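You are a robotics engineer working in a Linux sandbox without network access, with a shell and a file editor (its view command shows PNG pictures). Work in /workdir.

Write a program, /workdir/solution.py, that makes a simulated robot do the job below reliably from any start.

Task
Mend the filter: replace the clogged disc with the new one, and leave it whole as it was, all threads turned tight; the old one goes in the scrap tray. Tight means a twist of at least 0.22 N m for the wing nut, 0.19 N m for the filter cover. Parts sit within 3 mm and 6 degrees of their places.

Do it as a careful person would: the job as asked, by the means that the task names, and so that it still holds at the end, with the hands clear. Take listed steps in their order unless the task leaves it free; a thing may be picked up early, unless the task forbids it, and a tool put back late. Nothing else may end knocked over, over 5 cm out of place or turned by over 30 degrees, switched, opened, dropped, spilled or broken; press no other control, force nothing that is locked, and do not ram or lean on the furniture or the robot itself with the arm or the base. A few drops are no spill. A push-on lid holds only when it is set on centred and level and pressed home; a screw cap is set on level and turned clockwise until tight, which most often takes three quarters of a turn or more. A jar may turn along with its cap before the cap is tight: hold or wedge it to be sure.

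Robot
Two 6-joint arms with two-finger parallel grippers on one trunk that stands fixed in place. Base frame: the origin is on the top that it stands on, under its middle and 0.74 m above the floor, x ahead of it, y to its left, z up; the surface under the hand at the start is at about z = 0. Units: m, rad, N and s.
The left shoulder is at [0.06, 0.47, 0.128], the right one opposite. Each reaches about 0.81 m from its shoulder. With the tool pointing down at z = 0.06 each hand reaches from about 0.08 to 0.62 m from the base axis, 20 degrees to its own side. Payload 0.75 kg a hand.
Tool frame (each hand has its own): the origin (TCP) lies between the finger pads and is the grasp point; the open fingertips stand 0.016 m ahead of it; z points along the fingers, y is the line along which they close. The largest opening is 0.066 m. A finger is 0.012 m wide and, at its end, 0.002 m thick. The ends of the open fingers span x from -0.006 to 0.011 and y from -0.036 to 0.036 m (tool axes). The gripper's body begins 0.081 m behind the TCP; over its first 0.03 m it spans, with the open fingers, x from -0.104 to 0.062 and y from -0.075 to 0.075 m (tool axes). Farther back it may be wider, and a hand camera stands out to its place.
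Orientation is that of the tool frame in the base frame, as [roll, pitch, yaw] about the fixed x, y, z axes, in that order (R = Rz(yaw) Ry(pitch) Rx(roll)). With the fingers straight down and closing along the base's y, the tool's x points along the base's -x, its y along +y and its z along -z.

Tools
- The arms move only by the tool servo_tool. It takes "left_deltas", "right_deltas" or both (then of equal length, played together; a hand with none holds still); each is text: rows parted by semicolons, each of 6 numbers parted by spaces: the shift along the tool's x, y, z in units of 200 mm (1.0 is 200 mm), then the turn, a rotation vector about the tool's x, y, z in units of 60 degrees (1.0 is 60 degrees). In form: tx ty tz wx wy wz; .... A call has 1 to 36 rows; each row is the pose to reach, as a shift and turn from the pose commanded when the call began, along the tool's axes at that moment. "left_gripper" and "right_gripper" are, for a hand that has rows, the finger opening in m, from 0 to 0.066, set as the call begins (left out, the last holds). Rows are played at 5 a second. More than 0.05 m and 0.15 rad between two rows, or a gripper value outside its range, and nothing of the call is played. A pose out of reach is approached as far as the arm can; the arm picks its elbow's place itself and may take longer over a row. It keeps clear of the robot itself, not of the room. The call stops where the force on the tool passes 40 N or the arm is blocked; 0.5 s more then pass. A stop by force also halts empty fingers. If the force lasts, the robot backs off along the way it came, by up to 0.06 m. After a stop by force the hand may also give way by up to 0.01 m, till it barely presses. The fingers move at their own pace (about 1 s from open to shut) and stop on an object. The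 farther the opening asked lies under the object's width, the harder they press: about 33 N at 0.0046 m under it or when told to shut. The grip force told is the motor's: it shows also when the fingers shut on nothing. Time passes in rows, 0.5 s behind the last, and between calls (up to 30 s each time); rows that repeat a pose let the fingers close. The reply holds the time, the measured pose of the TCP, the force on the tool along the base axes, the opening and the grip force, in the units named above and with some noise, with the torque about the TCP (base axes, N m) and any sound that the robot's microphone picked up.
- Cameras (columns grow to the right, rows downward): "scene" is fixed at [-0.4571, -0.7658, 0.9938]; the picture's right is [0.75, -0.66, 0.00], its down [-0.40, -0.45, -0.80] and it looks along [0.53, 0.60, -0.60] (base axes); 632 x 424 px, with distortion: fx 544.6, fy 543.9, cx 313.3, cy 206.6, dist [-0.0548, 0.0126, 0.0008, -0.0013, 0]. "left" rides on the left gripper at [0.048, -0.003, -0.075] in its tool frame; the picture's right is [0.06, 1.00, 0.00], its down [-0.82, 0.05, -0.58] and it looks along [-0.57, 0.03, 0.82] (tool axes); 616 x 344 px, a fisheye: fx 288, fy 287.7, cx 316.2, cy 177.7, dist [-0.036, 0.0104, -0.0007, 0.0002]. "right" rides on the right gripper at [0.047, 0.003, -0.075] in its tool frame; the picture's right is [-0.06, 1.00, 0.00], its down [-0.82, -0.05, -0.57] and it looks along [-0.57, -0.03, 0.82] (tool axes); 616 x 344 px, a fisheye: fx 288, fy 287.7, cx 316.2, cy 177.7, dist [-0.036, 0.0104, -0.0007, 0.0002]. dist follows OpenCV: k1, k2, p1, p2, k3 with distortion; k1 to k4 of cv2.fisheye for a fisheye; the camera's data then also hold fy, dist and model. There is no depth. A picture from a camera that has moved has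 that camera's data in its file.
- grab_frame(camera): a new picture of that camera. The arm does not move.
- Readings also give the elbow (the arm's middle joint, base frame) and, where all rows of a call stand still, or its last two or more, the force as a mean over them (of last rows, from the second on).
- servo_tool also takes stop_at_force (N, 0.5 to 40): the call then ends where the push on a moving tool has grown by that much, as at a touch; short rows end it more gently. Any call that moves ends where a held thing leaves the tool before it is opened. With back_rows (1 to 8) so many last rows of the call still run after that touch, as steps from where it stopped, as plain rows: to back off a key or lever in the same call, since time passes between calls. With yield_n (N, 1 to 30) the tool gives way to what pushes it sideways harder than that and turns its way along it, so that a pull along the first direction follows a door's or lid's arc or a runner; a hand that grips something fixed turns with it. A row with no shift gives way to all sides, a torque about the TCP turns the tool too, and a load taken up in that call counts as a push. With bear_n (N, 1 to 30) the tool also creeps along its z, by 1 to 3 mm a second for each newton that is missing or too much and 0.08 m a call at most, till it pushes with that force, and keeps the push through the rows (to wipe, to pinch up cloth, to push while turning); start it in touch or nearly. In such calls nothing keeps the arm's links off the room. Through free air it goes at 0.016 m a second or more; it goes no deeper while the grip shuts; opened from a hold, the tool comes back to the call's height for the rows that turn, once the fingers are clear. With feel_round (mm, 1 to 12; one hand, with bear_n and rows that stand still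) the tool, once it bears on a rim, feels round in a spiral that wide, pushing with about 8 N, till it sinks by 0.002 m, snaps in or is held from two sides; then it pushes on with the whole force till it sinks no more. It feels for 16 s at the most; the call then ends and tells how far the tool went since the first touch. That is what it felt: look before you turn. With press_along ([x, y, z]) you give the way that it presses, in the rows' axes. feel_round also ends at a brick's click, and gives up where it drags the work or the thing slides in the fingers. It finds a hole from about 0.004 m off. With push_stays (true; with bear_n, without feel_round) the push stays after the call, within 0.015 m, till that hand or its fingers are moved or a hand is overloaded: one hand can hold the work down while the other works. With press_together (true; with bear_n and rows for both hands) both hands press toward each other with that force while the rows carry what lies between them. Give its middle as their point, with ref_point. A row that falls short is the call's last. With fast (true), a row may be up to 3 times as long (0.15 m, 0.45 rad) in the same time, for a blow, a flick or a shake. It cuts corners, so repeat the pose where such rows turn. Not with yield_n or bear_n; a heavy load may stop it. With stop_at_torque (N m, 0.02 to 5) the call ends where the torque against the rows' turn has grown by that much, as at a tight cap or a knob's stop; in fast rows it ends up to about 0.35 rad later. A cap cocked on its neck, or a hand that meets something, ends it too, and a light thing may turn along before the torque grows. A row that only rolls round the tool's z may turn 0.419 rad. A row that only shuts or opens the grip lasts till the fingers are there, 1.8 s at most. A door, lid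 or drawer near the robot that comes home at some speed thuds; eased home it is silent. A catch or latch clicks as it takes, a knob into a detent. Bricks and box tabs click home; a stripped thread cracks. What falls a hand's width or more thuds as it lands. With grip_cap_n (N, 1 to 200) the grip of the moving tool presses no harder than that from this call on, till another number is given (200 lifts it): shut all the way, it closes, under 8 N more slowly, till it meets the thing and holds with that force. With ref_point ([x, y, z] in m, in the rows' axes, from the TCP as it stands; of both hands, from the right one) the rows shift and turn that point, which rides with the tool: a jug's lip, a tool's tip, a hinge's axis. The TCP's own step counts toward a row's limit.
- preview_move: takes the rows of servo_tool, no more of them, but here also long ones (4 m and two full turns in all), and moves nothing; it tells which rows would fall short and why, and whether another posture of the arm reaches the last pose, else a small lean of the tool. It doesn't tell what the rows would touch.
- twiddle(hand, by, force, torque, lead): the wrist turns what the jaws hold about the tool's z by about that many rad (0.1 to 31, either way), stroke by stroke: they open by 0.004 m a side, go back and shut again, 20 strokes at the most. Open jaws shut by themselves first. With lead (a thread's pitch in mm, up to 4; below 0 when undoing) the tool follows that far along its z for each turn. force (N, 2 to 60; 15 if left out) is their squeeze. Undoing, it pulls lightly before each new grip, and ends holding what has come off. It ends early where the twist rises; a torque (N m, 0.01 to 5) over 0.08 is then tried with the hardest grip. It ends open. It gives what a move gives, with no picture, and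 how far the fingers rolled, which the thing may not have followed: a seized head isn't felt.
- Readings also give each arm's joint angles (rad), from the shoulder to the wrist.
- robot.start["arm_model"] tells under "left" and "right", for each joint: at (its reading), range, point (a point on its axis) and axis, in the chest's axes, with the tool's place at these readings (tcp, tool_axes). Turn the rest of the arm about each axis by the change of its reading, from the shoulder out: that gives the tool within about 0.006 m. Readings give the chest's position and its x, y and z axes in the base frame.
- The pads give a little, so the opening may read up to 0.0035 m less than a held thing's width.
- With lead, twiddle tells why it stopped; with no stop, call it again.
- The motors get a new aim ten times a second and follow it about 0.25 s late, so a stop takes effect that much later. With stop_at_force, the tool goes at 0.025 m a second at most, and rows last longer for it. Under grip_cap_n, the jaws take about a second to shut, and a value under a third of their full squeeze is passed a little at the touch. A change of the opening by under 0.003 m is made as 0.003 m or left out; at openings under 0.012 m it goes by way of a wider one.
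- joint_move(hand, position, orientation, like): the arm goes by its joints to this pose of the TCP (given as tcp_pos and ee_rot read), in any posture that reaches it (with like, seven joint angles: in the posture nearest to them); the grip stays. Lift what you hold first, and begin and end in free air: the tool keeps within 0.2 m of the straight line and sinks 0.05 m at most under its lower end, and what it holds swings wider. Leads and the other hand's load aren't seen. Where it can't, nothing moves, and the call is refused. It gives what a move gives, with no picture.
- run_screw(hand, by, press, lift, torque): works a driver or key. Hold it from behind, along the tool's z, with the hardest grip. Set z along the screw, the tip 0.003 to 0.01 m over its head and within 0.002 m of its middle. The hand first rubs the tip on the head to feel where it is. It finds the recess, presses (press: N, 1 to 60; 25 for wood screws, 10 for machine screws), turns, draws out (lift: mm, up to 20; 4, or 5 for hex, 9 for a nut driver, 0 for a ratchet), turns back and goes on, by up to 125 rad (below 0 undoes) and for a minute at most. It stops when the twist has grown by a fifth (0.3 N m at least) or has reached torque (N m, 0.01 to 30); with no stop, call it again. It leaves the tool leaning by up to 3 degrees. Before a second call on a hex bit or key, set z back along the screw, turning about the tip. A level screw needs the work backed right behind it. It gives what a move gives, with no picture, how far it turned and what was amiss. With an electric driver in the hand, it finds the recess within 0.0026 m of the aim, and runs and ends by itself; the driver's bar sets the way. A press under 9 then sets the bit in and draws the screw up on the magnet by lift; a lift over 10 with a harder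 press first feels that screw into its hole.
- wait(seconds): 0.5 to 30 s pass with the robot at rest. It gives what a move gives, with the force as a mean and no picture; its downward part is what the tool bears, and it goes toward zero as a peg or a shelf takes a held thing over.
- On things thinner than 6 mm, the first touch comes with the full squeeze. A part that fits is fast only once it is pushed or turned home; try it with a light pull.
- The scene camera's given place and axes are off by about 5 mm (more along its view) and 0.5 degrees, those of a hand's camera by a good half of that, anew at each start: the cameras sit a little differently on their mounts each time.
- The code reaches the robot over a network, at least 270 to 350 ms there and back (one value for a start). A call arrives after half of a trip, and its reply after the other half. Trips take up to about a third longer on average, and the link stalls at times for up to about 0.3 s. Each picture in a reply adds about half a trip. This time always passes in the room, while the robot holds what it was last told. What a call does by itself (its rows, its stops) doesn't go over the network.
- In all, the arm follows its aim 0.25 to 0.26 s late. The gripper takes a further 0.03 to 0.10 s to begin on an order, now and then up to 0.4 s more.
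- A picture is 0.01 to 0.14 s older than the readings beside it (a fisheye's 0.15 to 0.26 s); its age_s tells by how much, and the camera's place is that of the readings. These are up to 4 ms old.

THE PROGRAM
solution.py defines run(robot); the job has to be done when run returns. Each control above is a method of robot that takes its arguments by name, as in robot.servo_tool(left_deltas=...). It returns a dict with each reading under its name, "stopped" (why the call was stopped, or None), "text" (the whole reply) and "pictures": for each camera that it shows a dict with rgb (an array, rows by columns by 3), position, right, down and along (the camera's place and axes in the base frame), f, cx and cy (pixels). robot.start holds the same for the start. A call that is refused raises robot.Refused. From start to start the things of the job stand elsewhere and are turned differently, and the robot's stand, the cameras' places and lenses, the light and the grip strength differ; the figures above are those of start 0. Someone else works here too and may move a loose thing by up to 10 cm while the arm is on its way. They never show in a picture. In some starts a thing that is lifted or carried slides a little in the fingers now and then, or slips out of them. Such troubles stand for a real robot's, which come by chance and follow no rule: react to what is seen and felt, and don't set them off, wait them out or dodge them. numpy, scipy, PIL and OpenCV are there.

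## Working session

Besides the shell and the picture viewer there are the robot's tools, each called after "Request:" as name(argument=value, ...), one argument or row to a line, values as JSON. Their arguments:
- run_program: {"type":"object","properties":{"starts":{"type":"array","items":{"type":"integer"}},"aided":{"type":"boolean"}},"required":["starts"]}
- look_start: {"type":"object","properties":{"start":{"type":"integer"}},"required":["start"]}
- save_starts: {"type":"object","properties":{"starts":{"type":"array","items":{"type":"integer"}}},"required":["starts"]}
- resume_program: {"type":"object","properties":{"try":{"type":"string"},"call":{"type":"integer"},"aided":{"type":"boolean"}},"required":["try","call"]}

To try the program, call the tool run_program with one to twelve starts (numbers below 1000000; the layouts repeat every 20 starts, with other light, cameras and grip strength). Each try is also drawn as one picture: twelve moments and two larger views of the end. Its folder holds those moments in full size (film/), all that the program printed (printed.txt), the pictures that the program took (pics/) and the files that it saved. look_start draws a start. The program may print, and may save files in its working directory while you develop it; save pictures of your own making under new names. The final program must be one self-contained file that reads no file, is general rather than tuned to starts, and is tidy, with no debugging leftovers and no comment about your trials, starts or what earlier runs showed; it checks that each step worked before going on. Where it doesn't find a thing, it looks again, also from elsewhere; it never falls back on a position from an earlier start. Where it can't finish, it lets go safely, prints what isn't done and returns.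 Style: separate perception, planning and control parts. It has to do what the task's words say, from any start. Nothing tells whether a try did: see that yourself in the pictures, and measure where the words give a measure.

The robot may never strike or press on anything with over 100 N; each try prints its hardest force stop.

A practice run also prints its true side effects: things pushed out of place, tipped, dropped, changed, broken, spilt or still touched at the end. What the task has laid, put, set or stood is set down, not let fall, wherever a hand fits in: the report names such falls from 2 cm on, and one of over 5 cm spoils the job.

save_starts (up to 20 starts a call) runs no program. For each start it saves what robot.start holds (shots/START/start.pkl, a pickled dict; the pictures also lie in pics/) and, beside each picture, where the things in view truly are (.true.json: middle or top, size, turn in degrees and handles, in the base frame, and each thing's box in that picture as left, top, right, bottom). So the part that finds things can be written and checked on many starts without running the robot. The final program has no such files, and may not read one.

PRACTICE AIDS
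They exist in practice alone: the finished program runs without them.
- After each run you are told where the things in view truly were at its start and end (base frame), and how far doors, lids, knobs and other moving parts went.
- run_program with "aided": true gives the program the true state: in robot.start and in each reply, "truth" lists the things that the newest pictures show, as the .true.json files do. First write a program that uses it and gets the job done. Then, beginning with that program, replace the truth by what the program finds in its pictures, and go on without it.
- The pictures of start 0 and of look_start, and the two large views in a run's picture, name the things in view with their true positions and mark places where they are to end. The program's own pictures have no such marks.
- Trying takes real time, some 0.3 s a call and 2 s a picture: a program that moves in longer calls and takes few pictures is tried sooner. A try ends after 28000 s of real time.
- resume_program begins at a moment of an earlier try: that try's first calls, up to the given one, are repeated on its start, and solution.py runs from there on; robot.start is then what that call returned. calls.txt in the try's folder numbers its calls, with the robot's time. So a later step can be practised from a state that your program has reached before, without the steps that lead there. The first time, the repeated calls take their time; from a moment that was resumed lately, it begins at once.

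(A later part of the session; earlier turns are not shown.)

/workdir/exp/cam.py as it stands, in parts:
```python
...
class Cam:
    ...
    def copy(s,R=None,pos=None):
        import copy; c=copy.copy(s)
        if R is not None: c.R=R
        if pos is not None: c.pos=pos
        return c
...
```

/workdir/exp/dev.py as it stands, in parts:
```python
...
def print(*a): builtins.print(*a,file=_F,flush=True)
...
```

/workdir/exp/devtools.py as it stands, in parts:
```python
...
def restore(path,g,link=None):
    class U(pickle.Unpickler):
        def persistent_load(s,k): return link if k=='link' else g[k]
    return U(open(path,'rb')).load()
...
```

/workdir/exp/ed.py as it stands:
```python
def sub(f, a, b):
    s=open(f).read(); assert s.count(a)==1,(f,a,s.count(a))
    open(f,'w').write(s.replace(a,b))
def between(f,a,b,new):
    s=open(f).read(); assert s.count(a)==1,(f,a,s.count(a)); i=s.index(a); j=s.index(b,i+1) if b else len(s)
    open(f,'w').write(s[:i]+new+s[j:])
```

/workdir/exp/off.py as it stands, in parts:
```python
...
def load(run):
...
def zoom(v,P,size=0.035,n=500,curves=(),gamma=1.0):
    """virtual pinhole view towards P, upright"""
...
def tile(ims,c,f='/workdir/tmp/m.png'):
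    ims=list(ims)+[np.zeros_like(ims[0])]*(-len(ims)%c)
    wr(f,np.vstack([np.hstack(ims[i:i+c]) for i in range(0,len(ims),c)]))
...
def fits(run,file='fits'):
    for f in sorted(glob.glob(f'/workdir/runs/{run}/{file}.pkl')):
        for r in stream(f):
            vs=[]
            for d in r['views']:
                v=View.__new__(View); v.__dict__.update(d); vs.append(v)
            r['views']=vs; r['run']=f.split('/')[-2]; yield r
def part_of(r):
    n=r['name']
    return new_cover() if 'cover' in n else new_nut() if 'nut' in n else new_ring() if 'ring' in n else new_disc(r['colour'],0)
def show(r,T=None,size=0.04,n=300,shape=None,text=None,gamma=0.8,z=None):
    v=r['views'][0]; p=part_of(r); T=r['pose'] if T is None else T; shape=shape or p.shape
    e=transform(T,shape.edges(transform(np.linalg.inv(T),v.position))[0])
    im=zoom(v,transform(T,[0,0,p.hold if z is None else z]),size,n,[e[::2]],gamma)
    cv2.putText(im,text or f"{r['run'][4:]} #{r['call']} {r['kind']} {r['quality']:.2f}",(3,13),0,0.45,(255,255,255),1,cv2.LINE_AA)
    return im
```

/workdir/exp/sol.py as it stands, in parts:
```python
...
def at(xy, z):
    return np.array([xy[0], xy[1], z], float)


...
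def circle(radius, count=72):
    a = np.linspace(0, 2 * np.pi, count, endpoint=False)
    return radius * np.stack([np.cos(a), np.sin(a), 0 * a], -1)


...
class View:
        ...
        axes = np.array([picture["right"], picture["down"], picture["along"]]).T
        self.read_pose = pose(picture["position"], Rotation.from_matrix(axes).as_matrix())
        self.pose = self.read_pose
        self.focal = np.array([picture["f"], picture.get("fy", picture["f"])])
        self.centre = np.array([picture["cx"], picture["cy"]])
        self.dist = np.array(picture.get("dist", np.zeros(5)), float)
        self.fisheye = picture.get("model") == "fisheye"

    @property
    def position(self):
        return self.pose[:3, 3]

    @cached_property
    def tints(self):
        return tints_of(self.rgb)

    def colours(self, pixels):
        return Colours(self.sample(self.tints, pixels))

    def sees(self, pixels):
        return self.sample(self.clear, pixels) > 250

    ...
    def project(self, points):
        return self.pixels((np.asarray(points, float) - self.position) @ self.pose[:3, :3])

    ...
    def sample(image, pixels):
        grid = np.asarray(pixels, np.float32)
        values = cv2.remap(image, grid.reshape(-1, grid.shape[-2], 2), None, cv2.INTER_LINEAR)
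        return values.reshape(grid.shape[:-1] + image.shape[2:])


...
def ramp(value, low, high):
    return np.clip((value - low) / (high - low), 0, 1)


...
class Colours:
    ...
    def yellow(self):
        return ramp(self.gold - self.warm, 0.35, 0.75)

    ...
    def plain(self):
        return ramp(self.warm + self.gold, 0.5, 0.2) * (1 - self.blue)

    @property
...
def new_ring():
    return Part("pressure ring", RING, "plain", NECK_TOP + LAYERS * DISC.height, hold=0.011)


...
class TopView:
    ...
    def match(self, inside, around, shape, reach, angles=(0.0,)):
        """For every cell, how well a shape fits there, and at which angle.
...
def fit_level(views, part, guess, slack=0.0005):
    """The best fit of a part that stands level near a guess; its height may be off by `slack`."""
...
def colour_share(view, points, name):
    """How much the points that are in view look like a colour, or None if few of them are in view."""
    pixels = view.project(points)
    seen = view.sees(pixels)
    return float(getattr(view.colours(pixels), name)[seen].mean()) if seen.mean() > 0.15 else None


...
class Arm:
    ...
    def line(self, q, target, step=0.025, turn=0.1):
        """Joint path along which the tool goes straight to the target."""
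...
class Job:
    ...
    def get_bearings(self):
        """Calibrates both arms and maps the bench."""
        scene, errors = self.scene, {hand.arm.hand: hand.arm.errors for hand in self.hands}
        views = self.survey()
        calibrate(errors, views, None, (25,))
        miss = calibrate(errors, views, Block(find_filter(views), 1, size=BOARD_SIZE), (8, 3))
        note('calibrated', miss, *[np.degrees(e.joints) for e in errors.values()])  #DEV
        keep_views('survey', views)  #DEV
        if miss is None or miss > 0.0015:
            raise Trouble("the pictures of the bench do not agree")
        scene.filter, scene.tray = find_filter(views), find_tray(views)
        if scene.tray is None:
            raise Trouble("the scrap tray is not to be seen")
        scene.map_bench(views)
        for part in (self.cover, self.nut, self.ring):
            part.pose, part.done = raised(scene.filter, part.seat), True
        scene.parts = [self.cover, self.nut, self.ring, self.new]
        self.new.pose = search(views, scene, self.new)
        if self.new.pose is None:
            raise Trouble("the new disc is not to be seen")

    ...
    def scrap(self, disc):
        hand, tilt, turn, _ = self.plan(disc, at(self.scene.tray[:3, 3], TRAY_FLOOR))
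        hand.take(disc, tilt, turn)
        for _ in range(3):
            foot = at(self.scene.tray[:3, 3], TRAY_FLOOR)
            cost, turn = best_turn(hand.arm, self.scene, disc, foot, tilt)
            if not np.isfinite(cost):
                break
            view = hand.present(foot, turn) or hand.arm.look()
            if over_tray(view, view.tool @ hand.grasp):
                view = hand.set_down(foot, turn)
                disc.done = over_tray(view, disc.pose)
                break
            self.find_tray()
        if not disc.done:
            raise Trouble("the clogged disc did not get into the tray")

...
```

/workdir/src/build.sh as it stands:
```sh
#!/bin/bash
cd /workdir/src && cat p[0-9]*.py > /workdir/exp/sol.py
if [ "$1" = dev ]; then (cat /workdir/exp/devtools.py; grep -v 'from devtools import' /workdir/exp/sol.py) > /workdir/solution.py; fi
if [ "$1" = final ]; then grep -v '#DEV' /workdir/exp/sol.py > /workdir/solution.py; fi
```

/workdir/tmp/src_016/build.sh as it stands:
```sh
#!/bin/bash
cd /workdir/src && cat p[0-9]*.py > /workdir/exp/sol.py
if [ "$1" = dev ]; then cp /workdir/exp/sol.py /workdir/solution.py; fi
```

```bash
cd /workdir; n=$(grep -n TROUBLE runs/020_start40/trace.txt | head -1 | cut -d: -f1); sed -n "$((n-34)),$((n+1))p" runs/020_start40/trace.txt | cut -c1-200; cat exp/off.py
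```

```text
  #86 servo l n=2  t=207.9 p=[287.9  -5.  207.5] F=[2.1, -3.6, 0.0] Mz=0.0 w=0.055 q6=-2.503
  #87 servo l n=2  t=209.2 p=[288.3  -7.2 199.9] F=[3.3, -5.4, 5.9] Mz=0.02 w=0.055 q6=-2.503
  #88 servo l n=2  t=210.4 p=[287.9  -5.2 204.7] F=[3.4, -6.5, -0.5] Mz=-0.01 w=0.055 q6=-2.503
  #89 servo l n=1 {'left_gripper': 0.0} t=211.6 p=[288.1  -4.7 206.3] F=[-3.9, 7.8, -8.4] Mz=0.04 w=0.038 q6=-2.503
seized filter cover 0.038 [ 0.5 -0.1  3.4  0.2 -0.   0. ]
  #90 servo l n=15  t=215.5 p=[286.7  -5.3 208.4] F=[8.5, -16.0, 5.7] Mz=-0.05 w=0.038 q6=2.69
stroke 298 [283.4  -1.7  55. ] -0.05 0.038
  #91 servo l n=1 {'left_gripper': 0.0553} t=216.7 p=[287.1  -4.9 207.9] F=[9.9, -18.7, 7.7] Mz=-0.06 w=0.055 q6=2.695
  #92 servo l n=15  t=220.5 p=[287.1  -3.9 210.1] F=[6.7, -11.9, 3.3] Mz=0.05 w=0.055 q6=-2.505
  #93 servo l n=2  t=221.7 p=[287.6  -7.1 207.8] F=[7.4, -16.2, 5.9] Mz=-0.03 w=0.055 q6=-2.501
  #94 servo l n=2  t=222.9 p=[287.2  -4.8 205.9] F=[-2.1, 1.8, 0.7] Mz=0.05 w=0.055 q6=-2.501
  #95 servo l n=1 {'left_gripper': 0.0} t=224.3 p=[287.8  -4.5 205.8] F=[-0.4, 1.8, 2.0] Mz=0.03 w=0.038 q6=-2.508
seized filter cover 0.038 [ 0.2  0.   0.4  0.1  0.1 -0.3]
  #96 servo l n=15  t=228.2 p=[286.9  -5.1 207.4] F=[5.8, -13.2, 18.3] Mz=-0.15 w=0.038 q6=2.695
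stroke 298 [283.4  -1.7  57.4] -0.15 0.038
  #97 servo l n=1 {'left_gripper': 0.0553} t=229.4 p=[287.3  -5.  202.6] F=[-0.4, -0.1, 2.7] Mz=-0.06 w=0.055 q6=2.7
  #98 servo l n=15  t=233.2 p=[286.3  -4.9 199.8] F=[-1.0, 1.7, 1.5] Mz=0.03 w=0.0553 q6=-2.503
  #99 servo l n=2  t=234.5 p=[288.   -8.1 213. ] F=[-0.6, 2.4, -5.4] Mz=-0.01 w=0.055 q6=-2.506
  #100 servo l n=2  t=236.0 p=[287.2  -6.7 206.2] F=[-4.9, 10.8, -3.7] Mz=0.06 w=0.055 q6=-2.499
  #101 servo l n=2  t=237.2 p=[287.   -4.8 207.3] F=[2.5, -4.6, -1.9] Mz=-0.02 w=0.055 q6=-2.501
  #102 servo l n=1 {'left_gripper': 0.0} t=239.2 p=[287.3  -4.6 207.4] F=[1.8, -5.4, 0.1] Mz=0.03 w=0.0375 q6=-2.505
seized filter cover 0.0375 [-0.4  0.  -0.5  0.6  0.1 -0.2]
  #103 servo l n=15  t=243.1 p=[286.6  -4.  210. ] F=[0.6, -3.8, -3.3] Mz=-0.08 w=0.0372 q6=2.691
stroke 298 [283.4  -1.7  59. ] -0.08 0.0372
  #104 servo l n=1  t=244.1 p=[286.8  -5.  216.8] F=[-7.6, 15.1, -9.8] Mz=0.04 w=0.0372 q6=2.693
  #105 servo l n=2  t=245.3 p=[287.   -6.2 224.3] F=[-8.2, 15.2, -7.7] Mz=0.04 w=0.0372 q6=2.693
pull 0.005 7.4 7.7
  #106 servo l n=1  t=246.3 p=[287.2  -6.7 217.2] F=[9.5, -17.5, 13.7] Mz=0.01 w=0.0372 q6=2.693
  #107 servo l n=1 {'left_gripper': 0.066} t=247.7 p=[287.1  -6.5 217.2] F=[2.3, -5.7, 3.3] Mz=0.04 w=0.066 q6=2.693
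  #108 servo l n=8  t=250.2 p=[287.   -6.8 213.9] F=[6.7, -13.7, 7.6] Mz=0.04 w=0.066 q6=0.096
  #109 servo l n=5  t=252.0 p=[285.8  -2.  254.4] F=[6.7, -12.4, 6.0] Mz=-0.06 w=0.066 q6=0.096
  #110 servo l n=5  t=253.9 p=[286.    1.3 249.3] F=[6.2, -13.8, 6.3] Mz=0.0 w=0.066 q6=0.098
  #112 pic left
fit filter cover [283.4  -1.7  59. ] [ 3.3 -7.2  0.9] -159 0.98
TROUBLE the filter cover is not where it should be
  #113 servo l n=17  t=260.2 p=[222.9 326.2 297.2] F=[5.7, -4.3, 5.0] Mz=-0.02 w=0.066 q6=0.099
import sol,pickle,glob,time
from sol import *
np.set_printoptions(precision=2,suppress=True,linewidth=170)
def read_pose(r,h): return pose(r[h+'_tcp_pos'],Rotation.from_euler('xyz',r[h+'_ee_rot']).as_matrix())
def load(run):
    L=pickle.load(open(sorted(glob.glob(f'/workdir/runs/{run}*/log.pkl'),key=len)[0],'rb')); out=[]; last=None
    for i,(tag,h,kw,r) in enumerate(L):
        if 'left_tcp_pos' in r: last=r
        for n,p in r.get('pictures',{}).items():
            v=View(p); v.hand=n; v.tag=tag; v.i=i+1; v.truth=r.get('truth'); v.read=last
            if n!='scene':
                v.joints=np.array(last[n+'_joint angles'])[Kinematics.JOINTS]; v.tool_read=read_pose(last,n)
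            out.append(v)
    return out
def kins(s):
    st=pickle.load(open(f'/workdir/shots/{s%20}/start.pkl','rb')); ch=pose(st['chest position'],np.eye(3))
    return {h:Kinematics(st['arm_model'][h],ch) for h in('left','right')}
def wr(f,im): cv2.imwrite(f,im[...,::-1] if im.ndim==3 else im)
def draw(v,curves,scale=3,crop=None,gamma=0.7):
    im=(255*(v.rgb/255.)**gamma).astype(np.uint8)
    x0,y0,x1,y1=crop or (0,0,im.shape[1],im.shape[0])
    im=cv2.resize(im[y0:y1,x0:x1],None,fx=scale,fy=scale,interpolation=cv2.INTER_CUBIC)
    for i,c in enumerate(curves):
        c=np.asarray(c); uv=v.project(c) if c.shape[-1]==3 else c
        uv=(uv-[x0,y0]+0.5)*scale-0.5
        col=[(0,255,0),(255,0,255),(0,255,255),(255,255,0)][i%4]
        for p in uv.reshape(-1,2):
            if np.isfinite(p).all() and np.abs(p).max()<1e4: cv2.circle(im,tuple(np.round(p*16).astype(int)),16,col,-1,cv2.LINE_AA,4)
    return im
def placed(run,s):
    V=load(run); K=kins(s); cal=pickle.load(open(f'/workdir/tmp/cal{s}.pkl','rb'))
    for v in V:
        if v.hand in K:
            E=ArmErrors(K[v.hand]); E.values=cal[v.hand]; E.place(v)
    return V
def zoom(v,P,size=0.035,n=500,curves=(),gamma=1.0):
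    """virtual pinhole view towards P, upright"""
    P=np.asarray(P,float); d=P-v.position; D=np.linalg.norm(d); d/=D
    up=np.array([0,0,1.]) if abs(d[2])<0.95 else np.array([1.,0,0])
    r=np.cross(d,up); r/=np.linalg.norm(r); u=np.cross(r,d)
    a=np.linspace(-size,size,n); G=P+a[None,:,None]*r-a[:,None,None]*u
    uv=v.project(G).astype(np.float32); im=cv2.remap(v.rgb,uv[...,0],uv[...,1],cv2.INTER_CUBIC)
    im=np.ascontiguousarray((255*(im/255.)**gamma).astype(np.uint8))
    for i,c in enumerate(curves):
        c=np.asarray(c,float).reshape(-1,3)-v.position; c=c*D/(c@d)[:,None]
        for x,y in zip(c@r,-(c@u)):
            cv2.circle(im,(int((x+size)/2/size*(n-1)*16),int((y+size)/2/size*(n-1)*16)),16,[(0,255,0),(255,0,255),(0,255,255),(255,255,0)][i%4],-1,cv2.LINE_AA,4)
    return im
def tile(ims,c,f='/workdir/tmp/m.png'):
    ims=list(ims)+[np.zeros_like(ims[0])]*(-len(ims)%c)
    wr(f,np.vstack([np.hstack(ims[i:i+c]) for i in range(0,len(ims),c)]))
def survey_views(run):
    s=int(run.split('start')[1]); V=[v for v in load(run) if v.hand!='scene'][:22]; K=kins(s); E={h:ArmErrors(K[h]) for h in K}
    class A(Arm):
        def __init__(a,v,h): a.kinematics=K[h]; a.hand=h; a.link=type('L',(),{'reading':v.read})
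    for v in V: v.joints=A(v,v.hand).joints; v.width=v.read[v.hand+'_grip_width']
    T={}
    for v in V:
        for t in v.truth or []:
            if 'centre' in t: T[t['name']]=t
    return V,E,T
def calibrated(s,suffix=''):
    V,E,T=survey_views(f'013_start{s}'); cal=pickle.load(open(f'/workdir/tmp/cal{s}{suffix}.pkl','rb'))
    for h in E: E[h].values=cal[h]
    for v in V: E[v.hand].place(v)
    return V,E,T
ALL=[0,1,3,4,5,7,8,9,10,11,12,13]
def stream(f):
    with open(f,'rb') as i:
        while True:
            try: x=pickle.load(i)
            except EOFError: return
            yield from (x if isinstance(x,list) else [x])
def fits(run,file='fits'):
    for f in sorted(glob.glob(f'/workdir/runs/{run}/{file}.pkl')):
        for r in stream(f):
            vs=[]
            for d in r['views']:
                v=View.__new__(View); v.__dict__.update(d); vs.append(v)
            r['views']=vs; r['run']=f.split('/')[-2]; yield r
def part_of(r):
    n=r['name']
    return new_cover() if 'cover' in n else new_nut() if 'nut' in n else new_ring() if 'ring' in n else new_disc(r['colour'],0)
def show(r,T=None,size=0.04,n=300,shape=None,text=None,gamma=0.8,z=None):
    v=r['views'][0]; p=part_of(r); T=r['pose'] if T is None else T; shape=shape or p.shape
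    e=transform(T,shape.edges(transform(np.linalg.inv(T),v.position))[0])
    im=zoom(v,transform(T,[0,0,p.hold if z is None else z]),size,n,[e[::2]],gamma)
    cv2.putText(im,text or f"{r['run'][4:]} #{r['call']} {r['kind']} {r['quality']:.2f}",(3,13),0,0.45,(255,255,255),1,cv2.LINE_AA)
    return im
```

```bash
cd /workdir/exp; cat > w1.py <<'EOF'
from off import *
ims=[]
for run,xy in (('020_start46',(0.197,0.223)),('020_start23',(0.137,0.129))):
    R=[r for r in fits(run,'views') if r['tag']=='search']
    r=R[0] if '46' in run else R[2]
    print(run,len(R),[len(x['views']) for x in R])
    for v in r['views'][:3]:
        im=zoom(v,at(xy,0.01),0.06,300); ims.append(im)
        c=v.colours(v.project(at(xy,0.014)+circle(0.016,16))[None]); w=v.colours(v.project(at(xy,0.0)+circle(0.05,16))[None])
        print('disc',np.median(c.warm),np.median(c.gold),np.median(c.light),'y',c.yellow.mean(),'| wood',np.median(w.warm),np.median(w.gold),np.median(w.light),w.yellow.mean(), v.sample(v.rgb,v.project(at(xy,0.014)+circle(0.016,4))[None])[0,0])
r=[r for r in fits('020_start46') if r['name']=='yellow disc'][-1]; ims.append(show(r,size=0.06))
r=[r for r in fits('020_start40')][-1]; ims.append(show(r,size=0.06))
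tile(ims,4)
EOF
python3 w1.py
```

```text
020_start46 10 [3, 22, 3, 22, 3, 22, 3, 22, 3, 22]
disc 0.0264218 0.20258552 0.41824162 y 0.0 | wood 0.25638908 0.34315777 -0.0029032181 0.0 [242 242 186]
disc 0.013351573 0.29467183 0.47208303 y 0.0 | wood 0.2654513 0.34687665 0.0035101213 0.0 [231 229 161]
disc 0.006089242 0.3713193 0.5008026 y 0.042955246 | wood 0.27638423 0.36576 -0.0069663124 0.0 [240 238 152]
020_start23 12 [3, 2, 3, 22, 3, 22, 3, 22, 3, 22, 3, 22]
disc -0.0005010922 0.14568064 0.47498935 y 0.0 | wood 0.24612959 0.3321566 0.13803698 0.0 [255 255 217]
disc -0.050417297 0.17593929 0.6935134 y 0.0 | wood 0.20696631 0.31113386 0.29225647 0.0 [255 255 204]
disc 0.0 0.0 0.0 y 0.0 | wood 0.0 0.0 0.0 0.0 [0 0 0]
```

View /workdir/tmp/m.png

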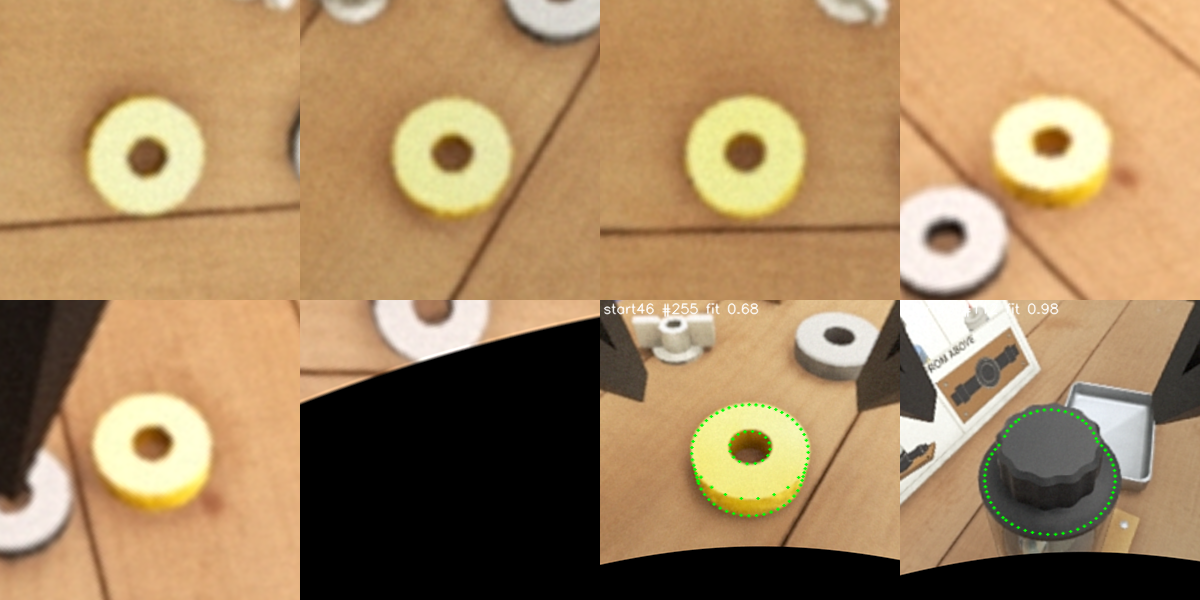

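```bash
cd /workdir; n=$(grep -n TROUBLE runs/020_start48/trace.txt | head -1 | cut -d: -f1); sed -n "$((n-9)),$((n+32))p" runs/020_start48/trace.txt | cut -c1-230; cd exp; cat > w2.py <<'EOF'
from off import *
R=[r for r in fits('020_start48','views') if r['tag']=='search']
ims=[]
for r in R[:2]:
    for v in r['views'][:3]: ims.append(cv2.resize(v.rgb,None,fx=0.75,fy=0.75))
tile(ims,3)
EOF
python3 w2.py
```

```text
  #540 joint l n=1  t=1098.1 p=[190.8   7.8 216.8] F=[0.5, 2.1, -2.0] Mz=0.0 w=0.0659 q6=1.126
  #541 servo l n=24  t=1103.9 p=[290.  427.8 187.7] F=[1.2, -2.1, 3.9] Mz=0.0 w=0.0659 q6=0.084
  #543 pic left
fit filter cover [302.3 435.3   0. ] [-0.2 -0.   0.2] -93 1.0
  #544 servo l n=5  t=1107.8 p=[288.  431.3 151.1] F=[-1.2, -1.4, 4.3] Mz=-0.04 w=0.0659 q6=0.061
  #545 servo l n=2  t=1109.1 p=[288.7 431.1 152.1] F=[-2.2, 1.8, -1.5] Mz=-0.05 w=0.0659 q6=0.061
  #546 servo l n=1 {'left_gripper': 0.0} t=1110.7 p=[289.2 431.1 152.4] F=[-1.9, 0.5, 0.2] Mz=-0.01 w=0.0378 q6=0.068
seized filter cover 0.0378 [-0.5  0.8  1.9  0.  -0.7 -0.1]
  #547 servo l n=3  t=1112.7 p=[289.3 430.7 182.9] F=[0.9, -0.6, 1.7] Mz=0.02 w=0.0 q6=0.052 stopped in row 3 (left hand): the held thing left the tool; the commanded pose is now the measured one
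TROUBLE the filter cover slipped out of the fingers
  #549 servo l n=1 {'left_gripper': 0.066} t=1116.4 p=[289.3 430.7 182.9] F=[1.8, -1.2, 0.8] Mz=0.0 w=0.0659 q6=0.052
  #550 servo l n=3  t=1117.9 p=[290.8 429.3 227.9] F=[2.0, 1.2, -5.6] Mz=0.01 w=0.0659 q6=0.056
  #551 joint l n=1  t=1119.0 p=[290.9 429.7 228. ] F=[-0.3, -1.0, -2.8] Mz=0.03 w=0.0659 q6=0.056
  #552 servo l n=17  t=1123.3 p=[284.2 484.7 273. ] F=[-4.6, -1.2, -6.2] Mz=0.01 w=0.0659 q6=-1.368
  #554 pic left
  #555 servo l n=15  t=1129.1 p=[235.8 436.4 269.3] F=[5.5, 0.0, 6.1] Mz=0.0 w=0.0659 q6=0.072
  #557 pic left
  #558 servo l n=15  t=1134.8 p=[265.2 379.5 270.7] F=[-5.1, 3.0, -3.0] Mz=-0.05 w=0.0659 q6=1.508
  #560 pic left
fit filter cover [198.4   1.4  50. ] [-4.5  9.6 -4.7] 90 0.19
fit filter cover [198.4   1.4  59. ] [ 0.  0. -0.] 90 0.0
fit filter cover [305. 439.   0.] [-2.4 -3.6 -0.5] 0 1.0
fit filter cover [177. 401.   0.] [-6.  11.   0.1] 0 0.25
fit filter cover [187. 509.   0.] [-5.2 -4.   0.1] 0 0.25
fit filter cover [209. 185.   0.] [ 6.6  4.1 -0. ] 0 0.38
fit filter cover [563. 117.   0.] [12.4  1.5  0.1] 0 0.53
plan filter cover 0.28 left [22.9  0.   0. ]
  #561 servo l n=19  t=1142.4 p=[287.7 430.  190.9] F=[1.0, -1.6, 4.6] Mz=-0.02 w=0.0659 q6=0.066
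  #563 pic left
fit filter cover [302.6 435.4  -0.5] [0.8 0.1 0.2] 0 0.99
  #564 servo l n=5  t=1146.2 p=[291.4 431.9 150.7] F=[-1.2, -1.1, 5.0] Mz=0.01 w=0.0659 q6=0.075
  #565 servo l n=2  t=1147.6 p=[290.7 430.6 149.8] F=[-0.2, 0.7, 5.0] Mz=-0.01 w=0.0659 q6=0.063
  #566 servo l n=1 {'left_gripper': 0.0} t=1149.6 p=[290.4 430.2 149.4] F=[-2.1, 0.7, 2.0] Mz=-0.05 w=0.0376 q6=0.065
seized filter cover 0.0376 [-0.7 -0.3 -0.6 -0.1 -0.1 -0.3]
  #567 servo l n=4  t=1151.8 p=[289.9 429.2 182.3] F=[1.4, -0.8, 0.7] Mz=-0.03 w=0.0 q6=0.066 stopped in row 4 (left hand): the held thing left the tool; the commanded pose is now the measured one
TROUBLE the filter cover slipped out of the fingers
  #569 servo l n=1 {'left_gripper': 0.066} t=1155.5 p=[289.9 429.2 182.3] F=[0.0, 0.2, 1.0] Mz=-0.02 w=0.0659 q6=0.066
  #570 servo l n=3  t=1157.0 p=[291.2 428.6 224.8] F=[2.6, -0.2, -4.2] Mz=-0.03 w=0.0659 q6=0.065
  #571 joint l n=1  t=1158.1 p=[293.3 428.3 225.8] F=[2.6, -0.3, 4.0] Mz=0.03 w=0.0659 q6=0.065
  #572 servo l n=17  t=1162.4 p=[284.  482.8 270.4] F=[-5.5, -2.4, -6.1] Mz=0.01 w=0.0659 q6=-1.365
  #574 pic left
  #575 servo l n=15  t=1168.2 p=[235.  435.1 269. ] F=[6.2, 0.2, 3.1] Mz=0.0 w=0.0659 q6=0.07
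```

View /workdir/tmp/m.png

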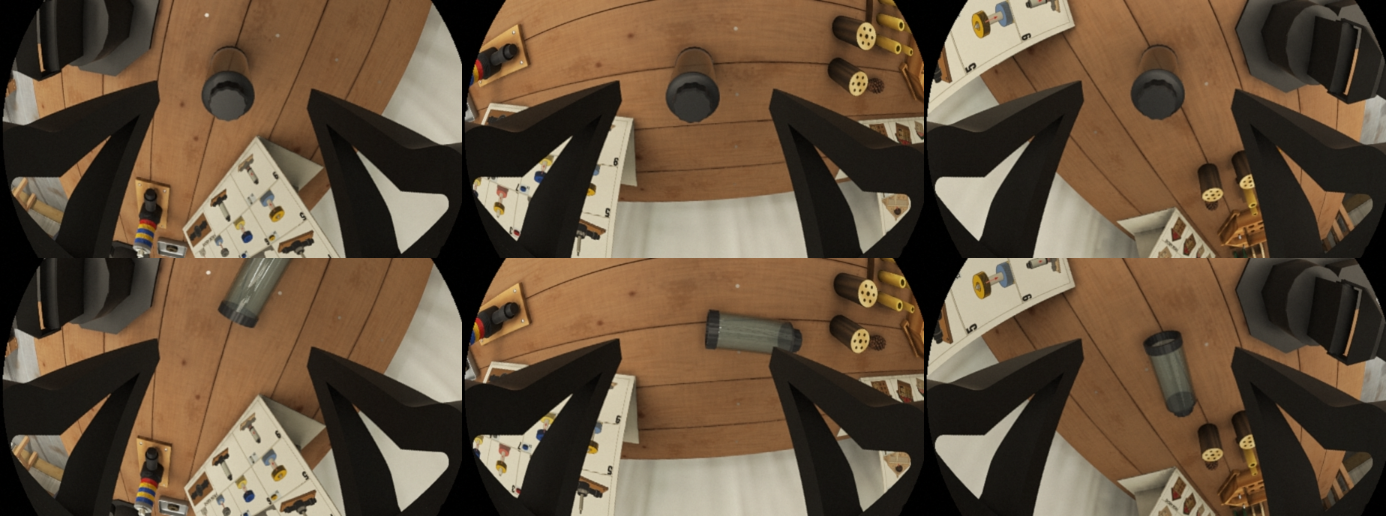

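```bash
cd /workdir; for s in 44 37; do n=$(grep -n TROUBLE runs/020_start$s/trace.txt | head -1 | cut -d: -f1); sed -n "$((n-3)),$((n+18))p" runs/020_start$s/trace.txt | grep -v "^  #" | cut -c1-200; grep -B400 -m1 TROUBLE runs/020_start$s/trace.txt | grep STEP | tail -1; done; python3 - <<'EOF'
import glob,re,numpy as np
D={}
for f in glob.glob('/workdir/runs/0[12][05-7]_*/trace.txt'):
    for l in open(f):
        m=re.match(r'held (.*?) \[(.*?)\] \[(.*?)\]',l)
        if m:
            v=np.array(m[2].split(),float); D.setdefault(m[1].split()[-1],[]).append((np.linalg.norm(v[:3]),np.linalg.norm(v[3:]),f.split('/')[-2],v,m[3]))
for k,L in D.items():
    a=np.array([x[:2] for x in L]); print(k,len(L),np.percentile(a,[50,90,99],axis=0).T.round(1))
    for x in sorted(L,key=lambda x:-x[0])[:4]: print('   ',x[2:])
EOF
grep -h -E "^felt" runs/020*/trace.txt; grep -h "^pull" runs/020*/trace.txt | awk '{print $2,$3,$4}' | tr '\n' ';'
```

```text
fit wing nut [119.9 224.9   0. ] [0. 0. 0.] -166 0.0
TROUBLE the wing nut is not where it should be
fit wing nut [138.   51.1 148. ] [-6.7  1.4 -0.5] 108 0.62
fit wing nut [138.   51.1 156. ] [2.4 0.9 0.4] -117 0.47
fit wing nut [ 85. 279.   0.] [-2.1  7.7  0.2] -164 0.86
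fit wing nut [285. -29.   0.] [2.4 1.2 0. ] 75 0.43
fit wing nut [303.  55.   0.] [ 2.7 -6.5  0.1] 74 0.38
fit wing nut [397. 459.   0.] [-0.8  0.8  0. ] -8 0.45
fit wing nut [ -27. -171.    0.] [ 3.7  1.4 -0. ] 93 0.43
plan wing nut inf
plan wing nut 0.26 left [-14.3   8.8  25. ]
STEP put_on_nut wing nut call 421 real 1608 MB 293
fit wing nut [224.2 226.1   0. ] [0. 0. 0.] 35 0.0
TROUBLE the wing nut is not where it should be
fit wing nut [239.7  51.9 148. ] [ 4.8 -3.1 -1.2] -135 0.35
fit wing nut [239.7  51.9 156. ] [-0.9  0.9 -0.9] 166 0.29
fit wing nut [273. 215.   0.] [ 6.8 -6.9  0.2] 30 0.77
fit wing nut [415. -49.   0.] [ 3.6 -2.9  0. ] 73 0.44
fit wing nut [427.  25.   0.] [ 3.7 -4.   0. ] 78 0.39
fit wing nut [ 469. -119.    0.] [-0.4  2.5 -0. ] 119 0.53
fit wing nut [447. 161.   0.] [ 6.  -3.5  0. ] 71 0.38
plan wing nut 0.19 left [ 0.  -9.8  0. ]
STEP put_on_nut wing nut call 457 real 1528 MB 298
cover 62 [[2.2 4.9 8.2]
 [1.2 1.9 3. ]]
    ('016_start8', array([-7.6,  0.1,  6.6,  0.1, -3.7, -0.5]), 'np.float64(0.76), np.float64(0.76), np.float64(0.76)')
    ('017_start35', array([-7. ,  0.3, -0. ,  0. , -2.6, -0.2]), 'np.float64(0.8), np.float64(0.8), np.float64(0.8)')
    ('016_start12', array([-5.8,  0.4,  0. ,  0. , -2.6, -0.1]), 'np.float64(0.74), np.float64(0.74), np.float64(0.74)')
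    ('015_start0', array([-5.3,  0.8,  1.2, -0. , -2.4,  0.1]), 'np.float64(0.82), np.float64(0.82), np.float64(0.82)')
nut 68 [[2.2 4.1 4.8]
 [1.3 2.8 8.6]]
    ('015_start1', array([-1. ,  0.4,  4.8, -0. , -2.5,  0.2]), 'np.float64(0.97), np.float64(0.97), np.float64(0.97)')
    ('017_start35', array([-1.4,  0.8,  4.4,  0.2, -2.6, -0.7]), 'np.float64(0.88), np.float64(0.93), np.float64(0.96)')
    ('017_start21', array([-1. ,  0.7,  4.4, -0. , -3. ,  0.1]), 'np.float64(0.88), np.float64(0.86), np.float64(0.86)')
    ('015_start3', array([-1.6,  0.7,  4.1, -0. , -2. , -0.1]), 'np.float64(0.92), np.float64(0.91), np.float64(0.92)')
ring 64 [[1.7 3.1 4.9]
 [1.1 2.3 3.1]]
    ('020_start37', array([-1.4,  0.7,  4.7,  0. , -1. , -0.1]), '66.7 84.5 80.  81.7')
    ('017_start21', array([-2.7,  0.7,  4. ,  0. , -2.2, -0.1]), 'np.float64(0.97), np.float64(0.93), np.float64(0.9)')
    ('016_start1', array([-2.9,  0.6,  3.5,  0. , -2.4, -0. ]), 'np.float64(0.96), np.float64(0.95), np.float64(0.91)')
    ('020_start46', array([-4.1,  0.2, -1.6,  0. , -2.2,  0. ]), '93.3 96.7 96.7 88.6')
disc 323 [[1.5 3.  4. ]
 [1.2 2.  2.9]]
    ('015_start5', array([15.4, -0.3, -9.8, -0.1,  0.3,  0.9]), 'np.float64(0.22), np.float64(0.53), np.float64(0.94)')
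    ('015_start2', array([ 1.6,  0.7, -6.2,  0.1,  0.2, -0.3]), 'np.float64(1.0), np.float64(0.99), np.float64(0.99)')
    ('015_start1', array([-2.2,  0.6,  3.8,  0. , -2.4,  0. ]), 'np.float64(1.0), np.float64(1.0), np.float64(0.46)')
    ('017_start21', array([-2.3,  0.6,  3.2, -0. , -2.6,  0.2]), 'np.float64(0.98), np.float64(0.98), np.float64(0.5)')
felt [ 0.3  0.1 -3. ] 2.0
felt [ 0.2  0.  -1.9] 3.3
felt [-0.2 -0.5 -4.3] 5.7
felt [ 0.4  0.  -4. ] -2.4
0.005 3.9 8.9;0.005 6.4 6.5;0.005 6.8 6.9;0.005 8.4 6.0;0.005 0.9 26.6;0.005 3.8 6.8;0.005 2.0 5.7;0.008 9.3 -0.5;0.005 0.1 18.3;0.005 7.4 7.7;0.005 3.5 6.7;0.005 6.5 0.5;0.005 0.1 19.6;0.005 3.5 8.1;0.005 2.5 6.0;0.008 4.9 6.3;0.005 0.2 18.1;0.005 7.5 5.9;0.005 0.2 30.7;0.005 6.7 6.1;0.005 0.2 27.8;0.005 4.2 9.7;0.005 2.6 7.2;0.008 5.1 7.6;0.005 0.1 17.4;0.005 2.1 8.5;0.008 3.8 11.4;0.005 3.6 7.2;0.005 4.1 8.4;0.005 3.2 5.5;0.005 0.1 21.1;
```

```bash
cd /workdir/exp; cat > w3.py <<'EOF'
from off import *
import devtools,os
out=[]
def states(run):
    S={}
    for f in glob.glob(f'/workdir/runs/{run}/state/*.pkl'):
        try: S[int(os.path.basename(f)[:-4])]=devtools.restore(f,vars(sol))
        except Exception as e: pass
    return S
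for d in sorted(glob.glob('/workdir/runs/01[5-7]_*')+glob.glob('/workdir/runs/020_*')):
    run=os.path.basename(d); S=states(run); keys=sorted(S)
    if not keys: print('no state',run); continue
    recs=list(fits(run))+[r for r in fits(run,'views')][:3]
    for r in recs:
        k=[c for c in keys if c<=r['call']][-1]
        if r.get('tag')=='survey': k=keys[1]
        job,step,args=S[k]; cur=args[0] if args and isinstance(args[0],Part) else None
        items=[(p.name,p.colour,p.foot,p.shape,0) for p in job.scene.parts if p is not cur and p.pose is not None and p.foot[2]<0.02]
        if r.get('kind')=='fit' and r['quality']>0.6: p=part_of(r); items.append((p.name,p.colour,r['pose'][:3,3],p.shape,1))
        for v in r['views']:
            for name,col,foot,shape,prim in items:
                rad={'filter cover':0.012,'wing nut':0.006}.get(name,0.0155)
                pts=foot+circle(rad,24)+[0,0,shape.height-0.002*(name=='wing nut')]
                ray=v.position-pts.mean(0)
                if ray[2]/np.linalg.norm(ray)<0.55: continue
                px=v.project(pts)[None]
                if not v.sees(px).all(): continue
                t=v.sample(v.tints,px)[0]; 
                wp=v.project(at(foot,0)+circle(0.04,24))[None]; ok=v.sees(wp)[0]
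                w=np.median(v.sample(v.tints,wp)[0][ok],0) if ok.sum()>8 and foot[2]<0.02 else np.full(3,np.nan)
                out.append((run,r['call'],name,prim,np.median(t,0),t.std(0),w,np.median(v.sample(v.rgb,px)[0],0),foot.copy()))
    print(run,len(out),flush=True)
pickle.dump(out,open('/workdir/tmp/colours.pkl','wb'))
EOF
time python3 w3.py | tail -3; cat > w4.py <<'EOF'
from off import *
D=pickle.load(open('/workdir/tmp/colours.pkl','rb'))
COL={'new disc':(255,0,0),'yellow disc':(220,200,0),'blue disc':(0,0,255),'clogged disc':(0,160,0),'pressure ring':(0,200,200),'wing nut':(255,0,255),'filter cover':(0,0,0)}
def panel(fx,fy,xr,yr,t):
    im=np.full((620,620,3),255,np.uint8); P=lambda x,y:(int((x-xr[0])/(xr[1]-xr[0])*620),int(620-(y-yr[0])/(yr[1]-yr[0])*620))
    for x in np.arange(np.ceil(xr[0]*5)/5,xr[1],0.2): cv2.line(im,P(x,yr[0]),P(x,yr[1]),(225,225,225)); cv2.putText(im,f'{x:.1f}',(P(x,0)[0]-10,615),0,0.35,(0,0,0))
    for y in np.arange(np.ceil(yr[0]*5)/5,yr[1],0.2): cv2.line(im,P(xr[0],y),P(xr[1],y),(225,225,225)); cv2.putText(im,f'{y:.1f}',(2,P(0,y)[1]),0,0.35,(0,0,0))
    for d in D:
        if np.isfinite(d[6][0]): cv2.circle(im,P(fx(d[6]),fy(d[6])),1,(190,130,70),-1)
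    for d in D:
        if d[5][:2].max()<0.12 and np.isfinite(d[4]).all(): cv2.circle(im,P(fx(d[4]),fy(d[4])),1,COL[d[2]],-1)
    cv2.putText(im,t,(40,15),0,0.5,(0,0,0)); return im
tile([panel(lambda t:t[0],lambda t:t[1],(-0.8,1.4),(-0.8,1.4),'warm/gold'),panel(lambda t:t[1]-t[0],lambda t:t[2],(-1.2,1.2),(-1.6,1.0),'gold-warm/light')],2)
print(len(D))
EOF
python3 w4.py
```

```text
020_start45 2675
020_start46 2761
020_start48 2829
2829
real	0m42.191s
user	0m35.991s
sys	0m3.627s
```

View /workdir/tmp/m.png

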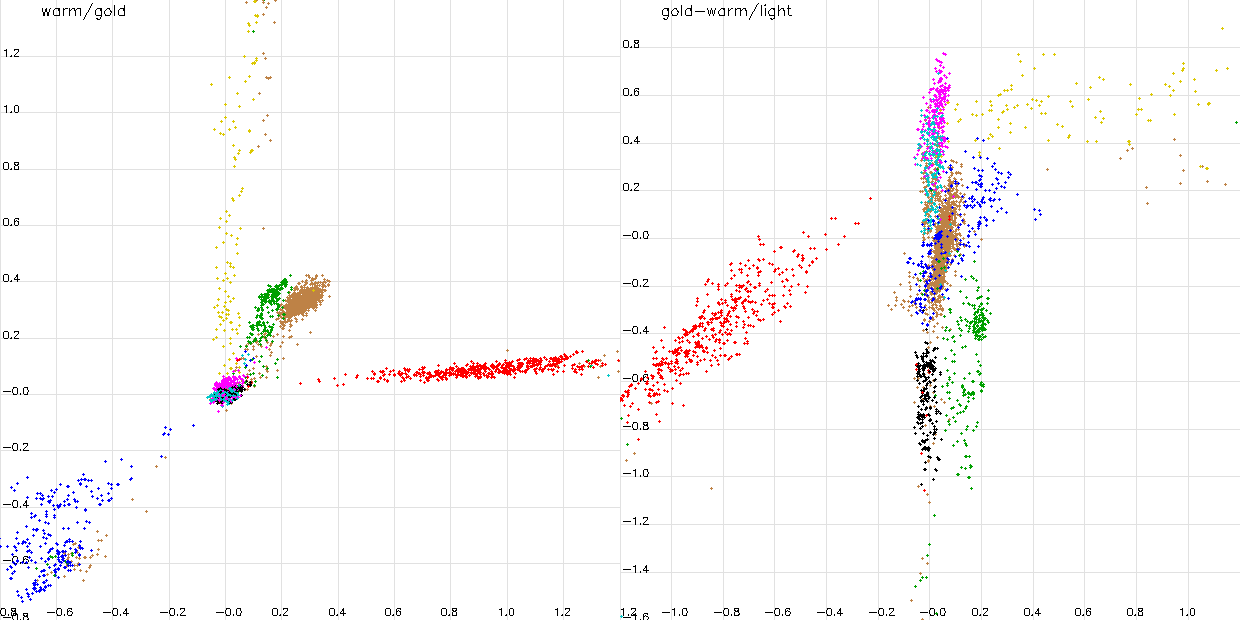

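```bash
cd /workdir/src; cp -r /workdir/src /workdir/tmp/src_020; cp /workdir/exp/sol.py /workdir/exp/sol_old.py; export PYTHONPATH=/workdir/exp; python3 - <<'EOF'
from ed import *
between('p1z_colours.py','    @property\n    def red(self):','    @property\n    def plain(self):','''    def unfaded(self, strength, lightness):
        """The strength that a hue would have without the glare that fades it; `lightness` is where that begins."""
        return strength * (1 + 4 * ramp(self.light, lightness, lightness + 0.5))

    @property
    def red(self):
        return ramp(self.unfaded(self.warm - self.gold, -0.1), 0.15, 0.6)

    @property
    def yellow(self):
        return ramp(self.unfaded(self.gold - 2 * self.warm, 0.0), 0.2, 0.55)

    @property
    def blue(self):
        return ramp(self.unfaded(-self.warm - self.gold, -0.1), 0.3, 0.9)

''')
sub('p1z_colours.py',"        return ramp(self.warm + self.gold, 0.5, 0.2) * (1 - self.blue)\n","        return ramp(self.warm + self.gold, 0.5, 0.2) * ramp(self.warm + self.gold, -0.9, -0.3)\n")
EOF
./build.sh; cd ../exp; cat > w5.py <<'EOF'
from off import *
import sol_old,sys
out=[]
for run in sys.argv[2:]:
  for r in fits(run):
    if r['kind']!='fit' or 'disc' not in r['name']: continue
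    p=part_of(r); v=r['views'][0]
    a=fit_level([v],p,r['guess'])
    top=None
    if r['guess'][2,3]>0.05:
        face=np.vstack([circle(radius, 36) for radius in (0.013, 0.016, 0.019)])+r['guess'][:3,3]+[0,0,0.014]
        top=[colour_share(v,face,n) or 0 for n in ('yellow','blue','dull')]
    out.append((r['run'],r['call'],r['name'],r['quality'],a.quality,(a.pose-r['pose'])[:3,3]*1000,r['guess'][2,3],top))
pickle.dump(out,open(f'/workdir/tmp/refit{sys.argv[1]}.pkl','wb'))
EOF
time (python3 w5.py a '015_*' '016_*' & python3 w5.py b '017_*' '020_*'; wait); cat > w6.py <<'EOF'
import pickle,numpy as np
np.set_printoptions(precision=2,suppress=True,linewidth=170)
D=sum((pickle.load(open(f'/workdir/tmp/refit{k}.pkl','rb')) for k in 'ab'),[])
for n in ('new disc','yellow disc','blue disc','clogged disc'):
  for on in (0,1):
    L=[d for d in D if d[2]==n and (d[6]>0.05)==on and d[3]>0.4]
    print(n,on,len(L),'old',np.percentile([d[3] for d in L],[0,2,10,50]),'new',np.percentile([d[4] for d in L],[0,2,10,50]),'shift',np.percentile([np.linalg.norm(d[5][:2]) for d in L],[50,90,100]))
    if on: print('     top min',np.min([d[7] for d in L],0),'max',np.max([d[7] for d in L],0))
print([(d[0],d[1],round(d[3],2),round(d[4],2)) for d in D if d[3]<=0.4])
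print([(d[0],d[1],d[2],round(d[3],2),round(d[4],2)) for d in D if d[3]>0.4 and d[4]<0.8])
EOF
python3 w6.py | sed 's/np.float64//g'
```

```text
Traceback (most recent call last):
  File "/workdir/exp/w5.py", line 1, in <module>
    from off import *
Traceback (most recent call last):
  File "/workdir/exp/off.py", line 1, in <module>
    import sol,pickle,glob,time
  File "/workdir/exp/sol.py", line 4, in <module>
    import cv2
ModuleNotFoundError: No module named 'cv2'
  File "/workdir/exp/w5.py", line 1, in <module>
    from off import *
  File "/workdir/exp/off.py", line 1, in <module>
    import sol,pickle,glob,time
  File "/workdir/exp/sol.py", line 4, in <module>
    import cv2
ModuleNotFoundError: No module named 'cv2'

real	0m0.146s
user	0m0.241s
sys	0m0.036s
Traceback (most recent call last):
  File "/workdir/exp/w6.py", line 3, in <module>
    D=sum((pickle.load(open(f'/workdir/tmp/refit{k}.pkl','rb')) for k in 'ab'),[])
  File "/workdir/exp/w6.py", line 3, in <genexpr>
    D=sum((pickle.load(open(f'/workdir/tmp/refit{k}.pkl','rb')) for k in 'ab'),[])
                       ~~~~^^^^^^^^^^^^^^^^^^^^^^^^^^^^^^^^^^^
FileNotFoundError: [Errno 2] No such file or directory: '/workdir/tmp/refita.pkl'
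```

```bash
cd /workdir/exp; echo "PP=$PYTHONPATH"; printf '#!/bin/bash\ncd /workdir/src && PYTHONPATH=/workdir/exp python3 - && ./build.sh $1\n' > /workdir/exp/edit; chmod +x edit; time (python3 w5.py a '015_*' '016_*' & python3 w5.py b '017_*' '020_*'; wait); python3 w6.py | sed 's/np.float64//g'
```

```text
new disc 0 28 old [0.99 0.99 0.99 0.99] new [0.99 0.99 0.99 0.99] shift [0.   0.   0.01]
new disc 1 28 old [0.91 0.91 0.93 0.97] new [0.91 0.91 0.93 0.97] shift [0.   0.   0.04]
     top min [0.   0.   0.02] max [0.  0.  0.2]
yellow disc 0 123 old [0.68 0.83 0.98 0.99] new [0.96 0.98 0.98 0.99] shift [0.17 0.28 0.39]
yellow disc 1 194 old [0.87 0.91 0.95 0.97] new [0.72 0.93 0.95 0.98] shift [0.22 0.38 1.08]
     top min [0.79 0.   0.  ] max [0.9  0.   0.21]
blue disc 0 124 old [0.95 0.97 0.98 0.99] new [0.96 0.97 0.98 0.99] shift [0.08 0.16 0.2 ]
blue disc 1 197 old [0.83 0.88 0.92 0.97] new [0.83 0.89 0.92 0.97] shift [0.08 0.21 0.27]
     top min [0.17 0.76 0.  ] max [0.92 0.91 0.24]
clogged disc 0 31 old [0.7  0.84 0.95 0.99] new [0.93 0.93 0.95 0.99] shift [0.   0.17 0.4 ]
clogged disc 1 66 old [0.88 0.91 0.94 0.98] new [0.87 0.92 0.95 0.98] shift [0.   0.06 0.29]
     top min [0.   0.   0.81] max [0.03 0.   1.  ]
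[('015_start6', 324, (0.14), (0.17)), ('017_start14', 296, (0.0), (0.0)), ('017_start19', 333, (0.0), (0.0)), ('017_start24', 331, (0.0), (0.0)), ('017_start27', 293, (0.0), (0.0)), ('017_start33', 443, (0.0), (0.0)), ('020_start23', 341, (0.0), (0.0)), ('020_start23', 411, (0.0), (0.0)), ('020_start45', 320, (0.05), (0.05))]
[('016_start9', 377, 'yellow disc', (0.97), (0.72))]
real	0m40.335s
user	1m5.375s
sys	0m3.111s
```

```bash
cd /workdir/exp; ./edit <<'EOF'
from ed import *
sub('p1z_colours.py',"self.unfaded(self.gold - 2 * self.warm, 0.0)","self.unfaded(self.gold - 2 * np.maximum(self.warm, 0), 0.0)")
EOF
time (python3 w5.py a '015_*' '016_*' & python3 w5.py b '017_*' '020_*'; wait); python3 w6.py | sed 's/np.float64//g' | grep -v "^new\|^clog"
```

```text
     top min [0.   0.   0.02] max [0.  0.  0.2]
yellow disc 0 123 old [0.68 0.83 0.98 0.99] new [0.96 0.98 0.98 0.99] shift [0.17 0.28 0.39]
yellow disc 1 194 old [0.87 0.91 0.95 0.97] new [0.9  0.93 0.95 0.98] shift [0.23 0.38 0.54]
     top min [0.79 0.   0.  ] max [0.88 0.   0.21]
blue disc 0 124 old [0.95 0.97 0.98 0.99] new [0.96 0.97 0.98 0.99] shift [0.08 0.16 0.2 ]
blue disc 1 197 old [0.83 0.88 0.92 0.97] new [0.83 0.89 0.92 0.97] shift [0.08 0.21 0.27]
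     top min [0.   0.76 0.  ] max [0.06 0.91 0.24]
     top min [0.   0.   0.81] max [0.03 0.   1.  ]
[('015_start6', 324, (0.14), (0.17)), ('017_start14', 296, (0.0), (0.0)), ('017_start19', 333, (0.0), (0.0)), ('017_start24', 331, (0.0), (0.0)), ('017_start27', 293, (0.0), (0.0)), ('017_start33', 443, (0.0), (0.0)), ('020_start23', 341, (0.0), (0.0)), ('020_start23', 411, (0.0), (0.0)), ('020_start45', 320, (0.05), (0.05))]
[]
real	0m42.039s
user	1m10.870s
sys	0m2.887s
```

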